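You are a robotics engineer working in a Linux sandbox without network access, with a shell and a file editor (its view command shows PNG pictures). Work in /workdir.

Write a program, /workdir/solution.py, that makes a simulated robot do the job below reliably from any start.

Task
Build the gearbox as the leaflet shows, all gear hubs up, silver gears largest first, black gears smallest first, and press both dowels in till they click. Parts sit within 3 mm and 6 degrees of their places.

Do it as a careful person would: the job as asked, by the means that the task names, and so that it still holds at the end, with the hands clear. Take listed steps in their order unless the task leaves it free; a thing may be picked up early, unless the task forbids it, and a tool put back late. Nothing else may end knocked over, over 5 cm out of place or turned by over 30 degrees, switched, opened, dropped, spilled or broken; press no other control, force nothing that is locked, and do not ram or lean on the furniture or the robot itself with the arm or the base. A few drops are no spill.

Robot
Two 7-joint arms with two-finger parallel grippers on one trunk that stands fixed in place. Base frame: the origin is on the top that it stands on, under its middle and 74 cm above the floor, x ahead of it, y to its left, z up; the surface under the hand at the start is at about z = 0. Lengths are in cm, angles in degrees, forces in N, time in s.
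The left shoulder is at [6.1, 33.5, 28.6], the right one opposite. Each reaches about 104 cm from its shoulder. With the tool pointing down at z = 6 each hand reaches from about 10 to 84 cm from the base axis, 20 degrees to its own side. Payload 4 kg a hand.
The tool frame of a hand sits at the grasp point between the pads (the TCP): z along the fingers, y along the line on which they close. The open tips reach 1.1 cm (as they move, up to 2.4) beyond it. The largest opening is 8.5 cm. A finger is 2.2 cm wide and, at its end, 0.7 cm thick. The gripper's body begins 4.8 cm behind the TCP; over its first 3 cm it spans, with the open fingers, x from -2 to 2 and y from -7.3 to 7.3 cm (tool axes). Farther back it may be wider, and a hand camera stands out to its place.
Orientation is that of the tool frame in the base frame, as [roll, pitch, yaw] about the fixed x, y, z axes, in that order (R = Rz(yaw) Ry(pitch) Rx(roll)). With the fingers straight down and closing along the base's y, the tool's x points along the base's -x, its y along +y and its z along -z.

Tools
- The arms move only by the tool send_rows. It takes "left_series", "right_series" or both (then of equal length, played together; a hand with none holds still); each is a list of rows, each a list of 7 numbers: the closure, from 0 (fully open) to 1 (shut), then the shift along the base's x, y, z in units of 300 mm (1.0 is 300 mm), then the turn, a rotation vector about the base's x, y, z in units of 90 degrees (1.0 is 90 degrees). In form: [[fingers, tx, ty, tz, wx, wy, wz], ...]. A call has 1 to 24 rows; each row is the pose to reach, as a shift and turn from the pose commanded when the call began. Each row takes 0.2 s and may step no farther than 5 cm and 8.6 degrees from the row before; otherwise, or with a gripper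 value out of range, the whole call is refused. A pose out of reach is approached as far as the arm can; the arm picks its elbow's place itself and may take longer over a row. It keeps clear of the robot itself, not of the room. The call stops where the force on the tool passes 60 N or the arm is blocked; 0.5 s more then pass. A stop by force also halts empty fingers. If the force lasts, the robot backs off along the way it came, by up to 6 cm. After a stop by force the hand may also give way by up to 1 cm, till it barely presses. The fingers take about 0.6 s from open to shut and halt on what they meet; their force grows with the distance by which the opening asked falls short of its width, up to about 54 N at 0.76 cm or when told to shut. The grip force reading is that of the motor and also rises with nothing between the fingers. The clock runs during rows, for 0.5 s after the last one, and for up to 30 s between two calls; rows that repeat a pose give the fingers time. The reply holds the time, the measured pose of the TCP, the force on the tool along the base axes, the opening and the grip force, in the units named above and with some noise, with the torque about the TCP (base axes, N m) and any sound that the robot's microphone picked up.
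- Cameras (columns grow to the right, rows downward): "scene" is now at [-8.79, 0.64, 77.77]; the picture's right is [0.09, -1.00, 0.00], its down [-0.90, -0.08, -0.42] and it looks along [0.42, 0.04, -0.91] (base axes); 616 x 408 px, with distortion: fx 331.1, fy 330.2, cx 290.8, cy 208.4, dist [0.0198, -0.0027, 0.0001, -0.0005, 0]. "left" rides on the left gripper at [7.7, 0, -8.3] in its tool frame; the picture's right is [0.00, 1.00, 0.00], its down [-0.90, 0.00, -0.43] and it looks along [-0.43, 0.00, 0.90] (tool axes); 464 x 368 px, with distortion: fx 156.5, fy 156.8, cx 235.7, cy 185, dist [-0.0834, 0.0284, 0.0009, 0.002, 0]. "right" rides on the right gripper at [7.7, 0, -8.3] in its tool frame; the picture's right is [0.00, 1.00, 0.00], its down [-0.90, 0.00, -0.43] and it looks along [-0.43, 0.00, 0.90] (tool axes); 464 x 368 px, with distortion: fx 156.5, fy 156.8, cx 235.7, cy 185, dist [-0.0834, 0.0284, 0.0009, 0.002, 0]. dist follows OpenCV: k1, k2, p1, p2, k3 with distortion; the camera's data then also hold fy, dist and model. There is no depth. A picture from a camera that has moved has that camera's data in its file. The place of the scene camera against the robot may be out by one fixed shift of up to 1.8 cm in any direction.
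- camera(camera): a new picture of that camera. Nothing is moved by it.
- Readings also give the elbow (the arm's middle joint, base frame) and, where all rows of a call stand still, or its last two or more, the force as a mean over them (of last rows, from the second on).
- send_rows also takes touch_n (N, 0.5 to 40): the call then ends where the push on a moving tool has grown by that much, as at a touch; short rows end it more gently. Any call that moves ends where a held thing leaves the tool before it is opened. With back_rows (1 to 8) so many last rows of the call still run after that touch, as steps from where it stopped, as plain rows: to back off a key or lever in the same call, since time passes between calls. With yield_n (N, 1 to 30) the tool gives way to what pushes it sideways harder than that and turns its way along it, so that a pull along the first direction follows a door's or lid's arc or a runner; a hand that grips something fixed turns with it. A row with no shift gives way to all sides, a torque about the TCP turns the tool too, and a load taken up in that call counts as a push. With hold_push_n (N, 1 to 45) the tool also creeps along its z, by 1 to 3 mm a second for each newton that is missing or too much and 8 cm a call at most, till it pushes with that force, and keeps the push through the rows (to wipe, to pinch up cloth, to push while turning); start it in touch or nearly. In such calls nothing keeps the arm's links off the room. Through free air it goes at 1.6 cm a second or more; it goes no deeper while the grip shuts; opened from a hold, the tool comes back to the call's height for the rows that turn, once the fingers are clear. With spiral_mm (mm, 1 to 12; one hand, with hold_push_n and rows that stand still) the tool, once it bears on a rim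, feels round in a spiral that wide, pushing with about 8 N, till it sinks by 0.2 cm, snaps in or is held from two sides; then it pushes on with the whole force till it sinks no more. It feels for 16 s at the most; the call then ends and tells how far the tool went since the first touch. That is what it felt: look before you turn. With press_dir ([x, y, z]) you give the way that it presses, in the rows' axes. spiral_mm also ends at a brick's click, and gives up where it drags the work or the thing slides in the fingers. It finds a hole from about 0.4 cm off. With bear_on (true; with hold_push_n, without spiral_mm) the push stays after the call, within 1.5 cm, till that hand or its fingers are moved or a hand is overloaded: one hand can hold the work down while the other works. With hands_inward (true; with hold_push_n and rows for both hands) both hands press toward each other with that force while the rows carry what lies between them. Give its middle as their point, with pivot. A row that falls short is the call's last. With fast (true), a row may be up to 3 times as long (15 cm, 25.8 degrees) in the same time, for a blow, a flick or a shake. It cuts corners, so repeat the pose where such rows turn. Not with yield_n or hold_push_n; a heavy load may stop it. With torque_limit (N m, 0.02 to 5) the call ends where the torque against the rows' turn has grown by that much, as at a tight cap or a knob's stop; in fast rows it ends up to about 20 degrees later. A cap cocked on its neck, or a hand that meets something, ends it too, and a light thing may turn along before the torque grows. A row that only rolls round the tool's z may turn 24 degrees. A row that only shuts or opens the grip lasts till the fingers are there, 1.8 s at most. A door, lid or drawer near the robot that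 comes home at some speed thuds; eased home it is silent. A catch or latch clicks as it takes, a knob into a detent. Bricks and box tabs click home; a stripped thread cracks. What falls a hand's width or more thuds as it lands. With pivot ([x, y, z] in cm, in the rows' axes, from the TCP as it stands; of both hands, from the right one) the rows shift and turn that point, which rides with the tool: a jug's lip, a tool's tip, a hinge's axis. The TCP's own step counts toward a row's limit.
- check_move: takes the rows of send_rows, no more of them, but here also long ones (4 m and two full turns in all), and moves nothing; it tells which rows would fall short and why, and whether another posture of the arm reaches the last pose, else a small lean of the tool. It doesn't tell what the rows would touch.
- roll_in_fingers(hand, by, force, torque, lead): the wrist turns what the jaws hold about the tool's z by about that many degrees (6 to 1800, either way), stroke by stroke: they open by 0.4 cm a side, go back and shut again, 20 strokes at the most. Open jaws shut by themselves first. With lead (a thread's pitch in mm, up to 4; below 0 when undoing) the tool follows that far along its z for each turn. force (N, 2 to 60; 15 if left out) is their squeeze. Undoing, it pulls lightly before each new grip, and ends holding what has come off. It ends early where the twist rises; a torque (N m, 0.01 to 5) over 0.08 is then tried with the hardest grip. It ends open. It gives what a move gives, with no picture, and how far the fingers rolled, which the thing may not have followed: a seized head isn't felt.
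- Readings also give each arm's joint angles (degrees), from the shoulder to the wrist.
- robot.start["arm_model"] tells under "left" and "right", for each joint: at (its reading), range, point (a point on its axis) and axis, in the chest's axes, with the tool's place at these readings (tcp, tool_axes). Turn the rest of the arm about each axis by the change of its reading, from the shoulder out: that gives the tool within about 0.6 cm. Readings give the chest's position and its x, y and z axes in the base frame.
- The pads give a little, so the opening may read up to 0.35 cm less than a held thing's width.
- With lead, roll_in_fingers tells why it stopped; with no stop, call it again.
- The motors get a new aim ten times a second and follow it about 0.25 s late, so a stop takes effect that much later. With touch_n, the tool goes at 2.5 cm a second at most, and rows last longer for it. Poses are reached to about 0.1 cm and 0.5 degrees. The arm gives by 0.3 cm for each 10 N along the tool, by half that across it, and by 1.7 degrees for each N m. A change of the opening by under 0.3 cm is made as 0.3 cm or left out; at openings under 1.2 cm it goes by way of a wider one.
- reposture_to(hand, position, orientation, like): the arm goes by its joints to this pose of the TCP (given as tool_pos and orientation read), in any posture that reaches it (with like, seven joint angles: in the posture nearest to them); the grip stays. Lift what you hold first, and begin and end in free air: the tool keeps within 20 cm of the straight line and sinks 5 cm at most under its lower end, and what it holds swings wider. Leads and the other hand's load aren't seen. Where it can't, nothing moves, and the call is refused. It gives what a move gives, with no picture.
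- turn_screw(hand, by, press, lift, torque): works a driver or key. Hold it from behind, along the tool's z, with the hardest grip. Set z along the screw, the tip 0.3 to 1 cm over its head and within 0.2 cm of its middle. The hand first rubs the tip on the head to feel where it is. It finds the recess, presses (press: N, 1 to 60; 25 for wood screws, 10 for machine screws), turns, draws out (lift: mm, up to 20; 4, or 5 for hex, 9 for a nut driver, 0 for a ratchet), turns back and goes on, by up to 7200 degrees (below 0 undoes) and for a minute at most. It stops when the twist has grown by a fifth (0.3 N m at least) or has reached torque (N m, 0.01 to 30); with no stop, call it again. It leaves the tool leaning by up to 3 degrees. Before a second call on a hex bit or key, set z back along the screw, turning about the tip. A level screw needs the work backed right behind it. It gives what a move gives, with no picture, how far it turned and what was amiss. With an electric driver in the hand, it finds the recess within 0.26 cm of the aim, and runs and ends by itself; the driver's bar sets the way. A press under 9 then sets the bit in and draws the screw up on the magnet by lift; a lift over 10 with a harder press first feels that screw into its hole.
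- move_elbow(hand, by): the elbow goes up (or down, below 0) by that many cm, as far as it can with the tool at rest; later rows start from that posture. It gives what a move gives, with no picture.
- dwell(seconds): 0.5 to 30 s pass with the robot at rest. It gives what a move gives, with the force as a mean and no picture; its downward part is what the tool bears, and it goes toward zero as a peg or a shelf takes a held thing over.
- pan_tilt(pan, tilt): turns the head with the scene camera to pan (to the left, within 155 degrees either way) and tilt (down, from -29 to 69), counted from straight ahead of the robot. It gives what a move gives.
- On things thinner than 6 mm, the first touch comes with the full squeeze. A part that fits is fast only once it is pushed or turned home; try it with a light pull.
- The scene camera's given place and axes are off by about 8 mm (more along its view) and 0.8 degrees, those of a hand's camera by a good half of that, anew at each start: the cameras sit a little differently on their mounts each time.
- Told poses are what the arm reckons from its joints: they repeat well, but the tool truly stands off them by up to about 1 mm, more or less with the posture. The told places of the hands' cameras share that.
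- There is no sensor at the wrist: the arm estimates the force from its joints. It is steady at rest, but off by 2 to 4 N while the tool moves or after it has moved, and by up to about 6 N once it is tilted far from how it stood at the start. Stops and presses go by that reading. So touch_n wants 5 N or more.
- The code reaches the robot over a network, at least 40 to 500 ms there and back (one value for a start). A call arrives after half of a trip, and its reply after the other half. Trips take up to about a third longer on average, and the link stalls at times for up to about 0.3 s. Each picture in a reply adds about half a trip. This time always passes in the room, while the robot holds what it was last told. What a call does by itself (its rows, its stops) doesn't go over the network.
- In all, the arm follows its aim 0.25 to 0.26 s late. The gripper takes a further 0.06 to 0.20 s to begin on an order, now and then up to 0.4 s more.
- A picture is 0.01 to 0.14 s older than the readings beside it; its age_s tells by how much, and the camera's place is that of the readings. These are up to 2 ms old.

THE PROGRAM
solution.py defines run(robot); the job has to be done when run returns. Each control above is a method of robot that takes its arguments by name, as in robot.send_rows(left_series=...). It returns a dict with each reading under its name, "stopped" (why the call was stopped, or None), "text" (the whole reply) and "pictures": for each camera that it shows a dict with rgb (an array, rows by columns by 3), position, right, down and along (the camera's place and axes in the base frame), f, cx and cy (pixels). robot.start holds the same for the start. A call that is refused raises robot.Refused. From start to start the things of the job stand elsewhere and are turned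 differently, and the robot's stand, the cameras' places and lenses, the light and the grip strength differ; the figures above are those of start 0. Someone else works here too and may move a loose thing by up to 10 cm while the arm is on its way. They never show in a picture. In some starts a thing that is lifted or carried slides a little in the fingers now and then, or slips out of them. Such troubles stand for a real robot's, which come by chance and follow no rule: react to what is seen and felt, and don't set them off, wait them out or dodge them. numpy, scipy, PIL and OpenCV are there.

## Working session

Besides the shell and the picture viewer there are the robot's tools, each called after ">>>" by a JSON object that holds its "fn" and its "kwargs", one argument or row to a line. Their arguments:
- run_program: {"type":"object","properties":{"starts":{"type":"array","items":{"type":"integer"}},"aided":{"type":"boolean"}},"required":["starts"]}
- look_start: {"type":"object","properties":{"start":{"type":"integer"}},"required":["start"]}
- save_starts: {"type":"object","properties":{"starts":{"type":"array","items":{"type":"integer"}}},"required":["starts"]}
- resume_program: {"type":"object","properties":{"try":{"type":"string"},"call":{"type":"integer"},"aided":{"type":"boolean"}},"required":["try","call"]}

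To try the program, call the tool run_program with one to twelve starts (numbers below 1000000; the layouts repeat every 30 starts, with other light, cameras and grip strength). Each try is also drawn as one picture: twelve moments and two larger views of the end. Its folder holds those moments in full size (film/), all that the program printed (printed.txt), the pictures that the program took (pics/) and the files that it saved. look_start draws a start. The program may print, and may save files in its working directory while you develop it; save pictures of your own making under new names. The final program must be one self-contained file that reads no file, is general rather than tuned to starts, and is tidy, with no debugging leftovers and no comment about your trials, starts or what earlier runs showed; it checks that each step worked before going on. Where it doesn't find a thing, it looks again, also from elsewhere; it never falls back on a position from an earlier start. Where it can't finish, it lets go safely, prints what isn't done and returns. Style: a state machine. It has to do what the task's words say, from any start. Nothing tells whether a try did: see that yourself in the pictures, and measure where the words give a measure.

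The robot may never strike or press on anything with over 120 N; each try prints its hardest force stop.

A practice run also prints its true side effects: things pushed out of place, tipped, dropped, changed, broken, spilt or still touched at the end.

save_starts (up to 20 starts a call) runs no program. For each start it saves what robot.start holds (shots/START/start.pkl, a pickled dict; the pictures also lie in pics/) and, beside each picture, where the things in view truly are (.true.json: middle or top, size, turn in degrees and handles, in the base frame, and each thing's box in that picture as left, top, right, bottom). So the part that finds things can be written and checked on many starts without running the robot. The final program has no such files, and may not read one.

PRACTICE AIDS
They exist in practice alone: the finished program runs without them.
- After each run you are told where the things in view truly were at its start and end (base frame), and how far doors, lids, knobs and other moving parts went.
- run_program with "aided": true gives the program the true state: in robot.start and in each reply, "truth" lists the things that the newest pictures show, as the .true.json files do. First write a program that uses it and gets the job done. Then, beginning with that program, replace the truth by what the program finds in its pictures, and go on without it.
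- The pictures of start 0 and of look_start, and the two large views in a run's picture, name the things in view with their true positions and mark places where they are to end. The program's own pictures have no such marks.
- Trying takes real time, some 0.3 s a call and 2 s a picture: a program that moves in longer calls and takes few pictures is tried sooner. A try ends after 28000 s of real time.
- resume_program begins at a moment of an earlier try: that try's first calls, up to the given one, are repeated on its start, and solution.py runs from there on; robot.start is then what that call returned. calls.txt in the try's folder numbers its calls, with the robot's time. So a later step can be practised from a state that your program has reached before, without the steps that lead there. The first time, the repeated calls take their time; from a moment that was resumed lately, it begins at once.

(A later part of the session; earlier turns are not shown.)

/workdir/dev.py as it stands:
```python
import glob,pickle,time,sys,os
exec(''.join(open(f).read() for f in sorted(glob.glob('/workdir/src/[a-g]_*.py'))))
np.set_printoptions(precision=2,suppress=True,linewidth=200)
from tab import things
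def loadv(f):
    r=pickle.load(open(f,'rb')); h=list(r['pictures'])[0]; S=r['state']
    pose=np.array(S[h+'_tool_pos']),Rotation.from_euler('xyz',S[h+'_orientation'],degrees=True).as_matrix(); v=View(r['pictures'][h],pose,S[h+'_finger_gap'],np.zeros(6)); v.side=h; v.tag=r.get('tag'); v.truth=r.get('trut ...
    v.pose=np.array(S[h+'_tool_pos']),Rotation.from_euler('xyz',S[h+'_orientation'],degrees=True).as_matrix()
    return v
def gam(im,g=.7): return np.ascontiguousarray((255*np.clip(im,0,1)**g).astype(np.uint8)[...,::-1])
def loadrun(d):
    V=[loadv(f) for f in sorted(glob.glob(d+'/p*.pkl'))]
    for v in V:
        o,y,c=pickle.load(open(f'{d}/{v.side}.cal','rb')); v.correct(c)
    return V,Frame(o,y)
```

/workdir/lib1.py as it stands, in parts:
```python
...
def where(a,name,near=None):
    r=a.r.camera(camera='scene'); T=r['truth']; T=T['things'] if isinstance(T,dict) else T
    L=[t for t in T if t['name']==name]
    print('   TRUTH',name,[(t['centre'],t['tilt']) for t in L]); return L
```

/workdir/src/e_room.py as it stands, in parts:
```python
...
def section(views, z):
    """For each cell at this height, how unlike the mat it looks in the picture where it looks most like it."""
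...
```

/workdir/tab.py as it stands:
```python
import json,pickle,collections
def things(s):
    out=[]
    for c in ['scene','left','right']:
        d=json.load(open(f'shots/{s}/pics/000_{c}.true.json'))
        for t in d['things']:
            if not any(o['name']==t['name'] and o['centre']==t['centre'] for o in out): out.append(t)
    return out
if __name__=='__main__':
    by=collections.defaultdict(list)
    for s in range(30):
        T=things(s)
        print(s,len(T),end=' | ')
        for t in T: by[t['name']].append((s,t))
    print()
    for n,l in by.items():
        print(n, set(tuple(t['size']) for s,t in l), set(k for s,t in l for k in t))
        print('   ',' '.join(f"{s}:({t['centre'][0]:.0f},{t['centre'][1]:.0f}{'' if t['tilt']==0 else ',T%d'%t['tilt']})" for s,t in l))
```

View /workdir/start0/pics/000_scene.png

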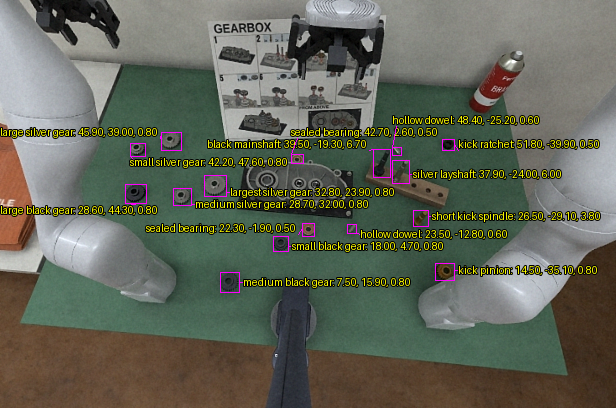

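```bash
cd /workdir && python tab.py | cut -c1-900; python -c "
from tab import *
for t in things(0): print({k:v for k,v in t.items() if k!='box'})" | cut -c1-330; cat lib1.py | head -120
```

```text
0 16 | 1 16 | 2 16 | 3 16 | 4 16 | 5 16 | 6 16 | 7 16 | 8 16 | 9 16 | 10 16 | 11 16 | 12 16 | 13 16 | 14 16 | 15 16 | 16 16 | 17 16 | 18 16 | 19 16 | 20 16 | 21 16 | 22 16 | 23 16 | 24 16 | 25 16 | 26 16 | 27 16 | 28 16 | 29 16 | 
black mainshaft {(2.6, 2.6, 11.9)} {'name', 'yaw', 'foot_top_z', 'centre', 'tilt', 'size', 'box'}
    0:(40,-19) 1:(48,-28) 2:(33,-31) 3:(37,-26) 4:(41,-33) 5:(46,-17) 6:(44,-24) 7:(38,-30) 8:(39,-27) 9:(39,-20) 10:(44,-9) 11:(43,-17) 12:(40,-16) 13:(38,-25) 14:(38,-25) 15:(48,-27) 16:(44,-20) 17:(44,-22) 18:(41,-10) 19:(42,-21) 20:(45,-24) 21:(45,-33) 22:(41,-19) 23:(31,-14) 24:(45,-15) 25:(43,-25) 26:(43,-21) 27:(42,-23) 28:(44,-32) 29:(40,-19)
silver layshaft {(2.1, 2.1, 10.5)} {'name', 'yaw', 'foot_top_z', 'centre', 'tilt', 'size', 'box'}
    0:(38,-24) 1:(47,-33) 2:(36,-35) 3:(37,-31) 4:(42,-38) 5:(47,-22) 6:(44,-29) 7:(39,-35) 8:(39,-32) 9:(39,-25) 10:(43,-14) 11:(42,-22) 12:(41,-21) 13:(38,-30) 14:(38,-30) 15:(47,-32) 16:(44,-25) 17:(44,-27) 18:(41,-15) 19:(41,-26) 20:(45,-29) 21:(45,-38) 22:(40,-24) 23:(34,-18) 24:(45,-20) 25:(42,-30) 26:(44,-26) 27:(42,-28) 28:(43,-37) 29:(40,-24)
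short kick spindle {(2.1, 2.1, 7.5)} {'name', 'yaw', 'foot_top_z', 'centre', 'tilt', 'size', 'box'}
    0:(26,-29) 1:(40,-41) 2:(17,-34) 3:(20,-40) 4:(52,-34) 5:(28,-28) 6:(19,-0) 7:(28,-21) 8:(44,-7,T95) 9:(50,-31) 10:(28,-24) 11:(30,-24) 12:(10,-19) 13:(18,-34) 14:(42,-15) 15:(38,-37) 16:(22,-16) 17:(38,-17) 18:(17,-3,T95) 19:(61,-31) 20:(20,-24) 21:(26,-25) 22:(33,-25) 23:(22,-27) 24:(29,-23) 25:(28,-29) 26:(38,-10) 27:(48,-20) 28:(18,-37) 29:(25,-27)
largest silver gear {(5.6, 5.6, 1.6)} {'name', 'yaw', 'foot_top_z', 'centre', 'tilt', 'size', 'box'}
    0:(33,24) 1:(56,28) 2:(41,29) 3:(34,16) 4:(18,24) 5:(43,10) 6:(34,35) 7:(18,32) 8:(24,38) 9:(24,10) 10:(14,7) 11:(12,11) 12:(28,31) 13:(22,33) 14:(22,19) 15:(48,15) 16:(26,35) 17:(24,36) 18:(32,23) 19:(18,26) 20:(35,28) 21:(43,33) 22:(29,31) 23:(12,9) 24:(13,4) 25:(16,36) 26:(54,38) 27:(18,-10) 28:(59,19) 29:(20,12)
large silver gear {(4.9, 4.9, 1.6)} {'name', 'yaw', 'foot_top_z', 'centre', 'tilt', 'size', 'box'}
    0:(46,39) 1:(39,21) 2:(21,8) 3:(30,38) 4:(21,16) 5:(40,48) 6:(46,9) 7:(28,13) 8:(8,14) 9:(29,41) 10:(52,31) 11:(25,45) 12:(42,9) 13:(0,10) 14:(16,42) 15:(19,-5) 16:(36,39) 17:(36,32) 18:(45,43) 19:(17,13) 20:(52,43) 21:(18,24) 22:(34,23) 23:(38,40) 24:(46,22) 25:(34,28) 26:(46,14) 27:(46,13) 28:(15,-4) 29:(8,15)
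medium silver gear {(4.2, 4.2, 1.6)} {'name', 'yaw', 'foot_top_z', 'centre', 'tilt', 'size', 'box'}
    0:(29,32) 1:(26,31) 2:(46,-7) 3:(42,32) 4:(41,19) 5:(49,44) 6:(29,27) 7:(15,-6) 8:(47,42) 9:(20,34) 10:(13,22) 11:(45,21) 12:(11,18) 13:(42,-1) 14:(51,30) 15:(22,30) 16:(16,-0) 17:(49,14) 18:(42,12) 19:(38,42) 20:(43,32) 21:(48,18) 22:(18,36) 23:(42,7) 24:(22,23) 25:(53,45) 26:(44,27) 27:(38,26) 28:(36,12) 29:(44,33)
small silver gear {(3.5, 3.5, 1.6)} {'name', 'yaw', 'foot_top_z', 'centre', 'tilt', 'size', 'box'}
    0:(42,48) 1:(28,18) 2:(8,16) 3:(42,4) 4:(47,19) 5:(31,34) 6:(44,33) 7:(45,5) 8:(17,13) 9:(35,33) 10:(43,12) 11:(32,40) 12:(43,16) 13:(8,9) 14:(43,11) 15:(48,1) 16:(21,8) 17:(32,24) 18:(18,22) 19:(19,4) 20:(56,29) 21:(13,-8) 22:(40,44) 23:(18,55) 24:(20,6) 25:(15,24) 26:(22,1) 27:(31,25) 28:(44,22) 29:(49,43)
small black gear {(3.3, 3.3, 1.6)} {'name', 'yaw', 'foot_top_z', 'centre', 'tilt', 'size', 'box'}
    0:(18,5) 1:(48,3) 2:(13,-7) 3:(43,-9) 4:(17,7) 5:(15,42) 6:(20,15) 7:(42,11) 8:(27,16) 9:(44,36) 10:(14,-10) 11:(50,42) 12:(40,1) 13:(28,21) 14:(44,-8) 15:(30,42) 16:(48,15) 17:(20,9) 18:(18,30) 19:(36,36) 20:(27,48) 21:(47,-4) 22:(44,-7) 23:(49,43) 24:(49,34) 25:(20,30) 26:(10,2) 27:(48,4) 28:(46,8) 29:(32,22)
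medium black gear {(4.0, 4.0, 1.6)} {'name', 'yaw', 'foot_top_z', 'centre', 'tilt', 'size', 'box'}
    0:(8,16) 1:(49,34) 2:(46,20) 3:(32,31) 4:(18,-4) 5:(18,14) 6:(18,27) 7:(52,14) 8:(41,15) 9:(41,22) 10:(37,28) 11:(15,23) 12:(40,50) 13:(15,31) 14:(40,20) 15:(21,16) 16:(15,16) 17:(39,42) 18:(35,45) 19:(46,13) 20:(8,24) 21:(57,21) 22:(45,18) 23:(21,29) 24:(31,35) 25:(34,35) 26:(34,39) 27:(17,14) 28:(29,15) 29:(36,41)
large black gear {(4.7, 4.7, 1.6)} {'name', 'yaw', 'foot_top_z', 'centre', 'tilt', 'size', 'box'}
    0:(29,44) 1:(19,19) 2:(30,38) 3:(43,10) 4:(57,34) 5:(48,23) 6:(15,39) 7:(43,28) 8:(42,3) 9:(47,6) 10:(35,39) 11:(45,33) 12:(52,35) 13:(40,25) 14:(23,30) 15:(39,22) 16:(40,25) 17:(48,23) 18:(44,31) 19:(30,25) 20:(46,9) 21:(34,14) 22:(42,30) 23:(27,40) 24:(45,45) 25:(48,32) 26:(22,33) 27:(62,33) 28:(18,29) 29:(25,40)
kick pinion {(3.7, 3.7, 1.6)} {'name', 'yaw', 'foot_top_z', 'centre', 'tilt', 'size', 'box'}
    0:(14,-35) 1:(16,-10) 2:(46,-19) 3:(10,-19) 4:(29,-28) 5:(14,0) 6:(19,8) 7:(44,-8) 8:(15,-12) 9:(22,-7) 10:(47,-35) 11:(25,-27) 12:(17,2) 13:(17,-26) 14:(28,-41) 15:(16,-36) 16:(47,-8) 17:(29,-26) 18:(20,-27) 19:(13,-16) 20:(46,-8) 21:(28,-31) 22:(46,5) 23:(20,-17) 24:(48,-39) 25:(27,-16) 26:(26,-31) 27:(57,-30) 28:(25,-28) 29:(18,-11)
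kick ratchet {(2.8, 2.8, 1.0)} {'name', 'yaw', 'foot_top_z', 'centre', 'tilt', 'size', 'box'}
    0:(52,-40) 1:(16,-33) 2:(21,-8) 3:(18,-25) 4:(45,-14) 5:(47,-4) 6:(25,5) 7:(26,-28) 8:(26,-26) 9:(47,-7) 10:(1,-26) 11:(25,-16) 12:(28,-15) 13:(33,-32) 14:(27,-29) 15:(36,-44) 16:(30,-43) 17:(62,-28) 18:(16,2) 19:(48,-34) 20:(28,-19) 21:(46,-20) 22:(23,-30) 23:(44,-4) 24:(17,-7) 25:(40,-18) 26:(45,-2) 27:(23,-32) 28:(28,-43) 29:(56,-20)
sealed bearing {(3.2, 3.2, 1.0)} {'name', 'yaw', 'foot_top_z', 'centre', 'tilt', 'size', 'box'}
    0:(22,-2) 0:(43,3) 1:(20,-2) 1:(33,-24) 2:(22,-28) 3:(40,-54) 3:(44,-24) 4:(47,-18) 4:(16,-11) 5:(38,-24) 5:(20,-4) 6:(45,-14) 6:(53,-23) 7:(18,-15) 7:(31,-56) 8:(13,-1) 8:(40,-11) 9:(34,-42) 9:(20,-25) 10:(43,6) 10:(13,-25) 11:(47,-4) 11:(10,-10) 12:(29,-24) 12:(20,-39) 13:(16,-16) 13:(13,-3) 14:(8,-4) 14:(57,-42) 15:(25,-28) 15:(46,-20) 16:(35,-24) 16:(35,-18) 17:(46,-7) 17:(52,-31) 18:(16,14) 18:(39,-49) 19:(24,-20) 19:(21,-10) 20:(17,-30) 20:(39,-18) 21:(14,-23) 21:(21,-4) 22:(52,-41) 22:(40,-47) 23:(35,-37) 23:(21,-34) 24:(46,-6) 24:(32,-33) 25:(47,1) 25:(14,-20) 26:(20,-9) 26:(10,-10) 27:(48,-4) 27:(42,-51) 28:(17,-19) 28:(47,-5) 29:(28,-18) 29:(31,-25)
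hollow dowel {(1.2, 1.2, 2.4)} {'name', 'yaw', 'foot_top_z', 'centre', 'tilt', 'size', 'box'}
    0:(24,-13,T90) 0:(48,-25,T90) 1:(18,-16,T90) 1:(38,-20,T90) 2:(23,-16,T90) 2:(42,-52,T90) 3:(46,-17,T90) 3:(22,-32,T90) 4:(45,-33,T90) 4:(21,-34,T90) 5:(17,-18,T90) 5:(32,-40,T90) 6:(29,-12,T110) 6:(33,-39,T90) 7:(42,-11,T90) 7:(51,-37,T90) 8:(49,-41,T90) 8:(45,-34,T90) 9:(29,-30,T90) 9:(32,-18,T90) 10:(31,-38,T90) 10:(42,-5,T90) 11:(26,-11,T90) 11:(49,-17,T90) 12:(15,-28,T90) 12:(20,-31,T90) 13:(43,-27,T90) 13:(38,-22,T90) 14:(49,-32,T90) 14:(32,-33,T90) 15:(24,-28,T90) 15:(25,-37,T90) 16:(40,-23,T90) 16:(24,-25,T90) 17:(18,-13,T90) 17:(36,-22,T90) 18:(14,-14,T90) 18:(50,-25,T90) 19:(32,-24,T90) 19:(32,-29,T90) 20:(39,-39,T90) 20:(30,-40,T90) 21:(51,-43,T90) 21:(39,-34,T90) 22:(48,-1,T90) 22:(52,-13,T90) 23:(30,-6,T90) 23:(14,-27,T90) 24:(26,-32,T90) 24:(25,-38,T90) 25:(13,-20,T90) 25:(51,-31,T90) 26:(24,-7,T90) 26:(47,-43,T90) 27:(26,-16,T90) 27:(28,-34,T90) 28:(33,-22,T90) 28:(51,
drilled wooden block {(21.0, 5.2, 2.6)} {'name', 'yaw', 'foot_top_z', 'centre', 'tilt', 'size', 'box'}
    2:(37,-38)
{'name': 'black mainshaft', 'centre': [39.5, -19.3, 6.7], 'size': [2.6, 2.6, 11.9], 'yaw': -108.0, 'tilt': 0, 'foot_top_z': [0.7, 12.6]}
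{'name': 'silver layshaft', 'centre': [37.9, -24.0, 6.0], 'size': [2.1, 2.1, 10.5], 'yaw': -108.0, 'tilt': 0, 'foot_top_z': [0.7, 11.2]}
{'name': 'short kick spindle', 'centre': [26.5, -29.1, 3.8], 'size': [2.1, 2.1, 7.5], 'yaw': 76.0, 'tilt': 0, 'foot_top_z': [0.0, 7.5]}
{'name': 'largest silver gear', 'centre': [32.8, 23.9, 0.8], 'size': [5.6, 5.6, 1.6], 'yaw': 77.0, 'tilt': 0, 'foot_top_z': [0.0, 1.6]}
{'name': 'large silver gear', 'centre': [45.9, 39.0, 0.8], 'size': [4.9, 4.9, 1.6], 'yaw': 89.0, 'tilt': 0, 'foot_top_z': [0.0, 1.6]}
{'name': 'medium silver gear', 'centre': [28.7, 32.0, 0.8], 'size': [4.2, 4.2, 1.6], 'yaw': 136.0, 'tilt': 0, 'foot_top_z': [0.0, 1.6]}
{'name': 'small silver gear', 'centre': [42.2, 47.6, 0.8], 'size': [3.5, 3.5, 1.6], 'yaw': 39.0, 'tilt': 0, 'foot_top_z': [0.0, 1.6]}
{'name': 'small black gear', 'centre': [18.0, 4.7, 0.8], 'size': [3.3, 3.3, 1.6], 'yaw': -166.0, 'tilt': 0, 'foot_top_z': [0.0, 1.6]}
{'name': 'medium black gear', 'centre': [7.5, 15.9, 0.8], 'size': [4.0, 4.0, 1.6], 'yaw': 87.0, 'tilt': 0, 'foot_top_z': [0.0, 1.6]}
{'name': 'large black gear', 'centre': [28.6, 44.3, 0.8], 'size': [4.7, 4.7, 1.6], 'yaw': 79.0, 'tilt': 0, 'foot_top_z': [0.0, 1.6]}
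{'name': 'kick pinion', 'centre': [14.5, -35.1, 0.8], 'size': [3.7, 3.7, 1.6], 'yaw': -96.0, 'tilt': 0, 'foot_top_z': [0.0, 1.6]}
{'name': 'kick ratchet', 'centre': [51.8, -39.9, 0.5], 'size': [2.8, 2.8, 1.0], 'yaw': -113.0, 'tilt': 0, 'foot_top_z': [0.0, 1.0]}
{'name': 'sealed bearing', 'centre': [22.3, -1.9, 0.5], 'size': [3.2, 3.2, 1.0], 'yaw': -7.0, 'tilt': 0, 'foot_top_z': [0.0, 1.0]}
{'name': 'sealed bearing', 'centre': [42.7, 2.6, 0.5], 'size': [3.2, 3.2, 1.0], 'yaw': -165.0, 'tilt': 0, 'foot_top_z': [0.0, 1.0]}
{'name': 'hollow dowel', 'centre': [23.5, -12.8, 0.6], 'size': [1.2, 1.2, 2.4], 'yaw': 56.0, 'tilt': 90, 'foot_top_z': [0.0, 1.2]}
{'name': 'hollow dowel', 'centre': [48.4, -25.2, 0.6], 'size': [1.2, 1.2, 2.4], 'yaw': 124.0, 'tilt': 90, 'foot_top_z': [0.0, 1.2]}
import numpy as np, pickle, cv2, math
from scipy.spatial.transform import Rotation as Rot
np.set_printoptions(precision=2,suppress=True,linewidth=200)
SIDE={'left':1,'right':-1}
def rz(a): c,s=math.cos(math.radians(a)),math.sin(math.radians(a)); return np.array([[c,-s,0],[s,c,0],[0,0,1.]])
def ry(a): c,s=math.cos(math.radians(a)),math.sin(math.radians(a)); return np.array([[c,0,s],[0,1.,0],[-s,0,c]])
def wrap(a): return (a+180)%360-180
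def rpy(o): return Rot.from_euler('xyz',o,degrees=True).as_matrix()
def down(yaw=0,lean=0): return rz(yaw)@ry(180-lean)
def shoulder(h): return np.array([6.1,33.4*SIDE[h],28.6])
def azim(h,p): d=np.array(p)-shoulder(h); return math.degrees(math.atan2(d[1],d[0]))
def ik(h,p,R):
    d=p-30.95*R[:,2]-shoulder(h); a,b=42.1,31.4
    c=(d@d-a*a-b*b)/(2*a*b)
    if abs(c)>1: return None
    j4=math.acos(c); j2=math.atan2(math.hypot(d[0],d[1]),d[2])-math.atan2(b*math.sin(j4),a+b*c)
    az=math.degrees(math.atan2(d[1],d[0])); j2,j4=math.degrees(j2),math.degrees(j4)
    M=(rz(az)@ry(j2+j4)).T@R@rz(180)
    be=math.degrees(math.acos(np.clip(M[2,2],-1,1))); al=math.degrees(math.atan2(M[1,2],M[0,2])); ga=math.degrees(math.atan2(M[2,1],-M[2,0]))
    s=SIDE[h]
    return np.array([-s*az,j2,0,j4,s*al,be,s*ga])
class A:
    def __init__(s,robot):
        s.r=robot; s.last=robot.start; s.g={h:float(np.clip(1-s.last[h+'_finger_gap']/8.53,0,1)) for h in SIDE}; s.n=0; s.verbose=True
        for h in SIDE:
            if s.last[h+'_grasp_force']>10: s.g[h]=1.
    def pose(s,h): return np.array(s.last[h+'_tool_pos']),rpy(s.last[h+'_orientation'])
    def yl(s,h):
        R=s.pose(h)[1]; yaw=math.degrees(math.atan2(-R[0,1],R[1,1])); z=rz(-yaw)@R[:,2]
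        return yaw,math.degrees(math.atan2(z[0],-z[2]))
    def follow(s,h,path,hold=1,**kw):
        path=list(path)+[path[-1]]*hold
        while path:
            p0,R0=s.pose(h); rows=[]; prev=np.zeros(6)
            while path and len(rows)<24:
                p,R=path[0]; v=np.r_[p-p0,Rot.from_matrix(R@R0.T).as_rotvec(degrees=True)]
                if np.linalg.norm(v[3:])>150 and rows: break
                k=max(np.linalg.norm(v[:3]-prev[:3])/4.9,np.linalg.norm(v[3:]-prev[3:])/8.4)
                if k>1: v=prev+(v-prev)/math.ceil(k)
                else: path.pop(0)
                rows.append([float(s.g[h]),*map(float,v[:3]/30),*map(float,v[3:]/90)]); prev=v
            s.last=s.r.send_rows(**{h+'_series':rows},**kw)
            if s.last['stopped'] or 'out of reach' in s.last['text']: break
        return s.last
    def line(s,h,p=None,R=None,g=None,step=4.5,**kw):
        if g is not None: s.g[h]=g
        p0,R0=s.pose(h); p=p0 if p is None else np.array(p,float); R=R0 if R is None else R
        w=Rot.from_matrix(R@R0.T).as_rotvec(degrees=True); n=int(max(1,np.ceil(np.linalg.norm(p-p0)/step),np.ceil(np.linalg.norm(w)/8)))
        s.follow(h,[(p0+(p-p0)*k/n,Rot.from_rotvec(w*k/n,degrees=True).as_matrix()@R0) for k in range(1,n+1)],**kw); s.show(h,'line '+str(p)); return s.last
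    def rel(s,h,d,n=1,g=None,hold=0,w=(0,0,0),**kw):
        if g is not None: s.g[h]=g
        rows=[[float(s.g[h]),*[float(x)*k/n/30 for x in d],*[float(x)*k/n/90 for x in w]] for k in range(1,n+1)]
        s.last=s.r.send_rows(**{h+'_series':rows+[rows[-1]]*hold},**kw); s.show(h,'rel '+str(np.array(d))); return s.last
    def swing(s,h,p,yaw,lean=0,g=None,**kw):
        if g is not None: s.g[h]=g
        def cyl(p,yaw,lean):
            d=p-shoulder(h); az=azim(h,p); return np.array([az,math.hypot(d[0],d[1]),p[2],wrap(yaw-az+180),lean])
        a=cyl(s.pose(h)[0],*s.yl(h)); b=cyl(np.array(p,float),yaw,lean); d=b-a
        n=int(max(1,np.ceil(np.linalg.norm([math.radians(d[0])*max(a[1],b[1]),d[1],d[2]])/4),np.ceil(math.hypot(d[0]+d[3],d[4])/7.5)))
        path=[]
        for k in range(1,n+1):
            c=a+d*k/n; q=shoulder(h)+rz(c[0])[:,0]*c[1]; q[2]=c[2]; path.append((q,down(c[3]+c[0]-180,c[4])))
        s.follow(h,path,**kw); s.show(h,f'swing {np.array(p)} {yaw:.0f} {lean}'); return s.last
    def home(s,h,p,yaw):
        R=down(yaw); p=np.array(p,float)
        s.last=s.r.reposture_to(hand=h,position=p.tolist(),orientation=Rot.from_matrix(R).as_euler('xyz',degrees=True).tolist(),like=ik(h,p,R).tolist()); s.show(h,'home')
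    def show(s,h,t=''):
        L=s.last; p,R=s.pose(h)
        extra=[l for l in L['text'].split('\n') if not l.startswith(('left_','right_','chest','head','time','left joints','right joints'))]
        q=ik(h,p,R)
        if s.verbose: print(L['time'],h[0],t,'->',p,np.array(s.yl(h)).round(1),'F',L[h+'_ft_force'],'gap',L[h+'_finger_gap'],L[h+'_grasp_force'],'j',[round(x) for x in L[h+'_joint angles']],extra or '')
    def dwell(s,h,t=0.5):
        s.last=s.r.dwell(seconds=t); s.show(h,'dwell')
    def snap(s,c,name=None):
        r=s.r.camera(camera=c)
        r['state']={k:v for k,v in s.last.items() if k not in('pictures','truth')}
        s.n+=1
        pickle.dump(r,open((name or 'p%03d'%s.n)+'.pkl','wb'))
        return r
def tip(g): return float(np.interp(g,[0,1.25,2.93,4.24,5.52,6.85,8.53],[2.45,2.47,2.40,2.26,2.03,1.73,1.12]))
def clos(g): return float(np.clip(1-g/8.53,0,1))
def where(a,name,near=None):
    r=a.r.camera(camera='scene'); T=r['truth']; T=T['things'] if isinstance(T,dict) else T
    L=[t for t in T if t['name']==name]
    print('   TRUTH',name,[(t['centre'],t['tilt']) for t in L]); return L
```

```bash
cd /workdir && cat > t4.py <<'E'
from dev import *
out=[]
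for s in (36,37,38,40,48,52):
    V,case=loadrun(f'runs/020_start{s}'); V=[v for v in V if v.tag!='cal']
    a=section(V,1.0); b=section(V,8.0); c=section(V,4.0)
    im=np.stack([np.where(x>8,.35,np.clip(x*2,0,1)) for x in (b,c,a)],-1)
    out.append(cv2.resize((im*255).astype(np.uint8)[::-1,::-1],None,fx=.75,fy=.75,interpolation=cv2.INTER_AREA))
cv2.imwrite('v/a.png',np.vstack([np.hstack(out[:2]),np.hstack(out[2:4]),np.hstack(out[4:])]))
ims=[cv2.resize(cv2.imread(f'shots/{s}/pics/000_scene.png'),None,fx=.42,fy=.42,interpolation=cv2.INTER_AREA) for s in range(30)]
cv2.imwrite('v/b.png',np.vstack([np.hstack(ims[i:i+5]) for i in range(0,30,5)]))
E
python t4.py
```

```text
(no output)
```

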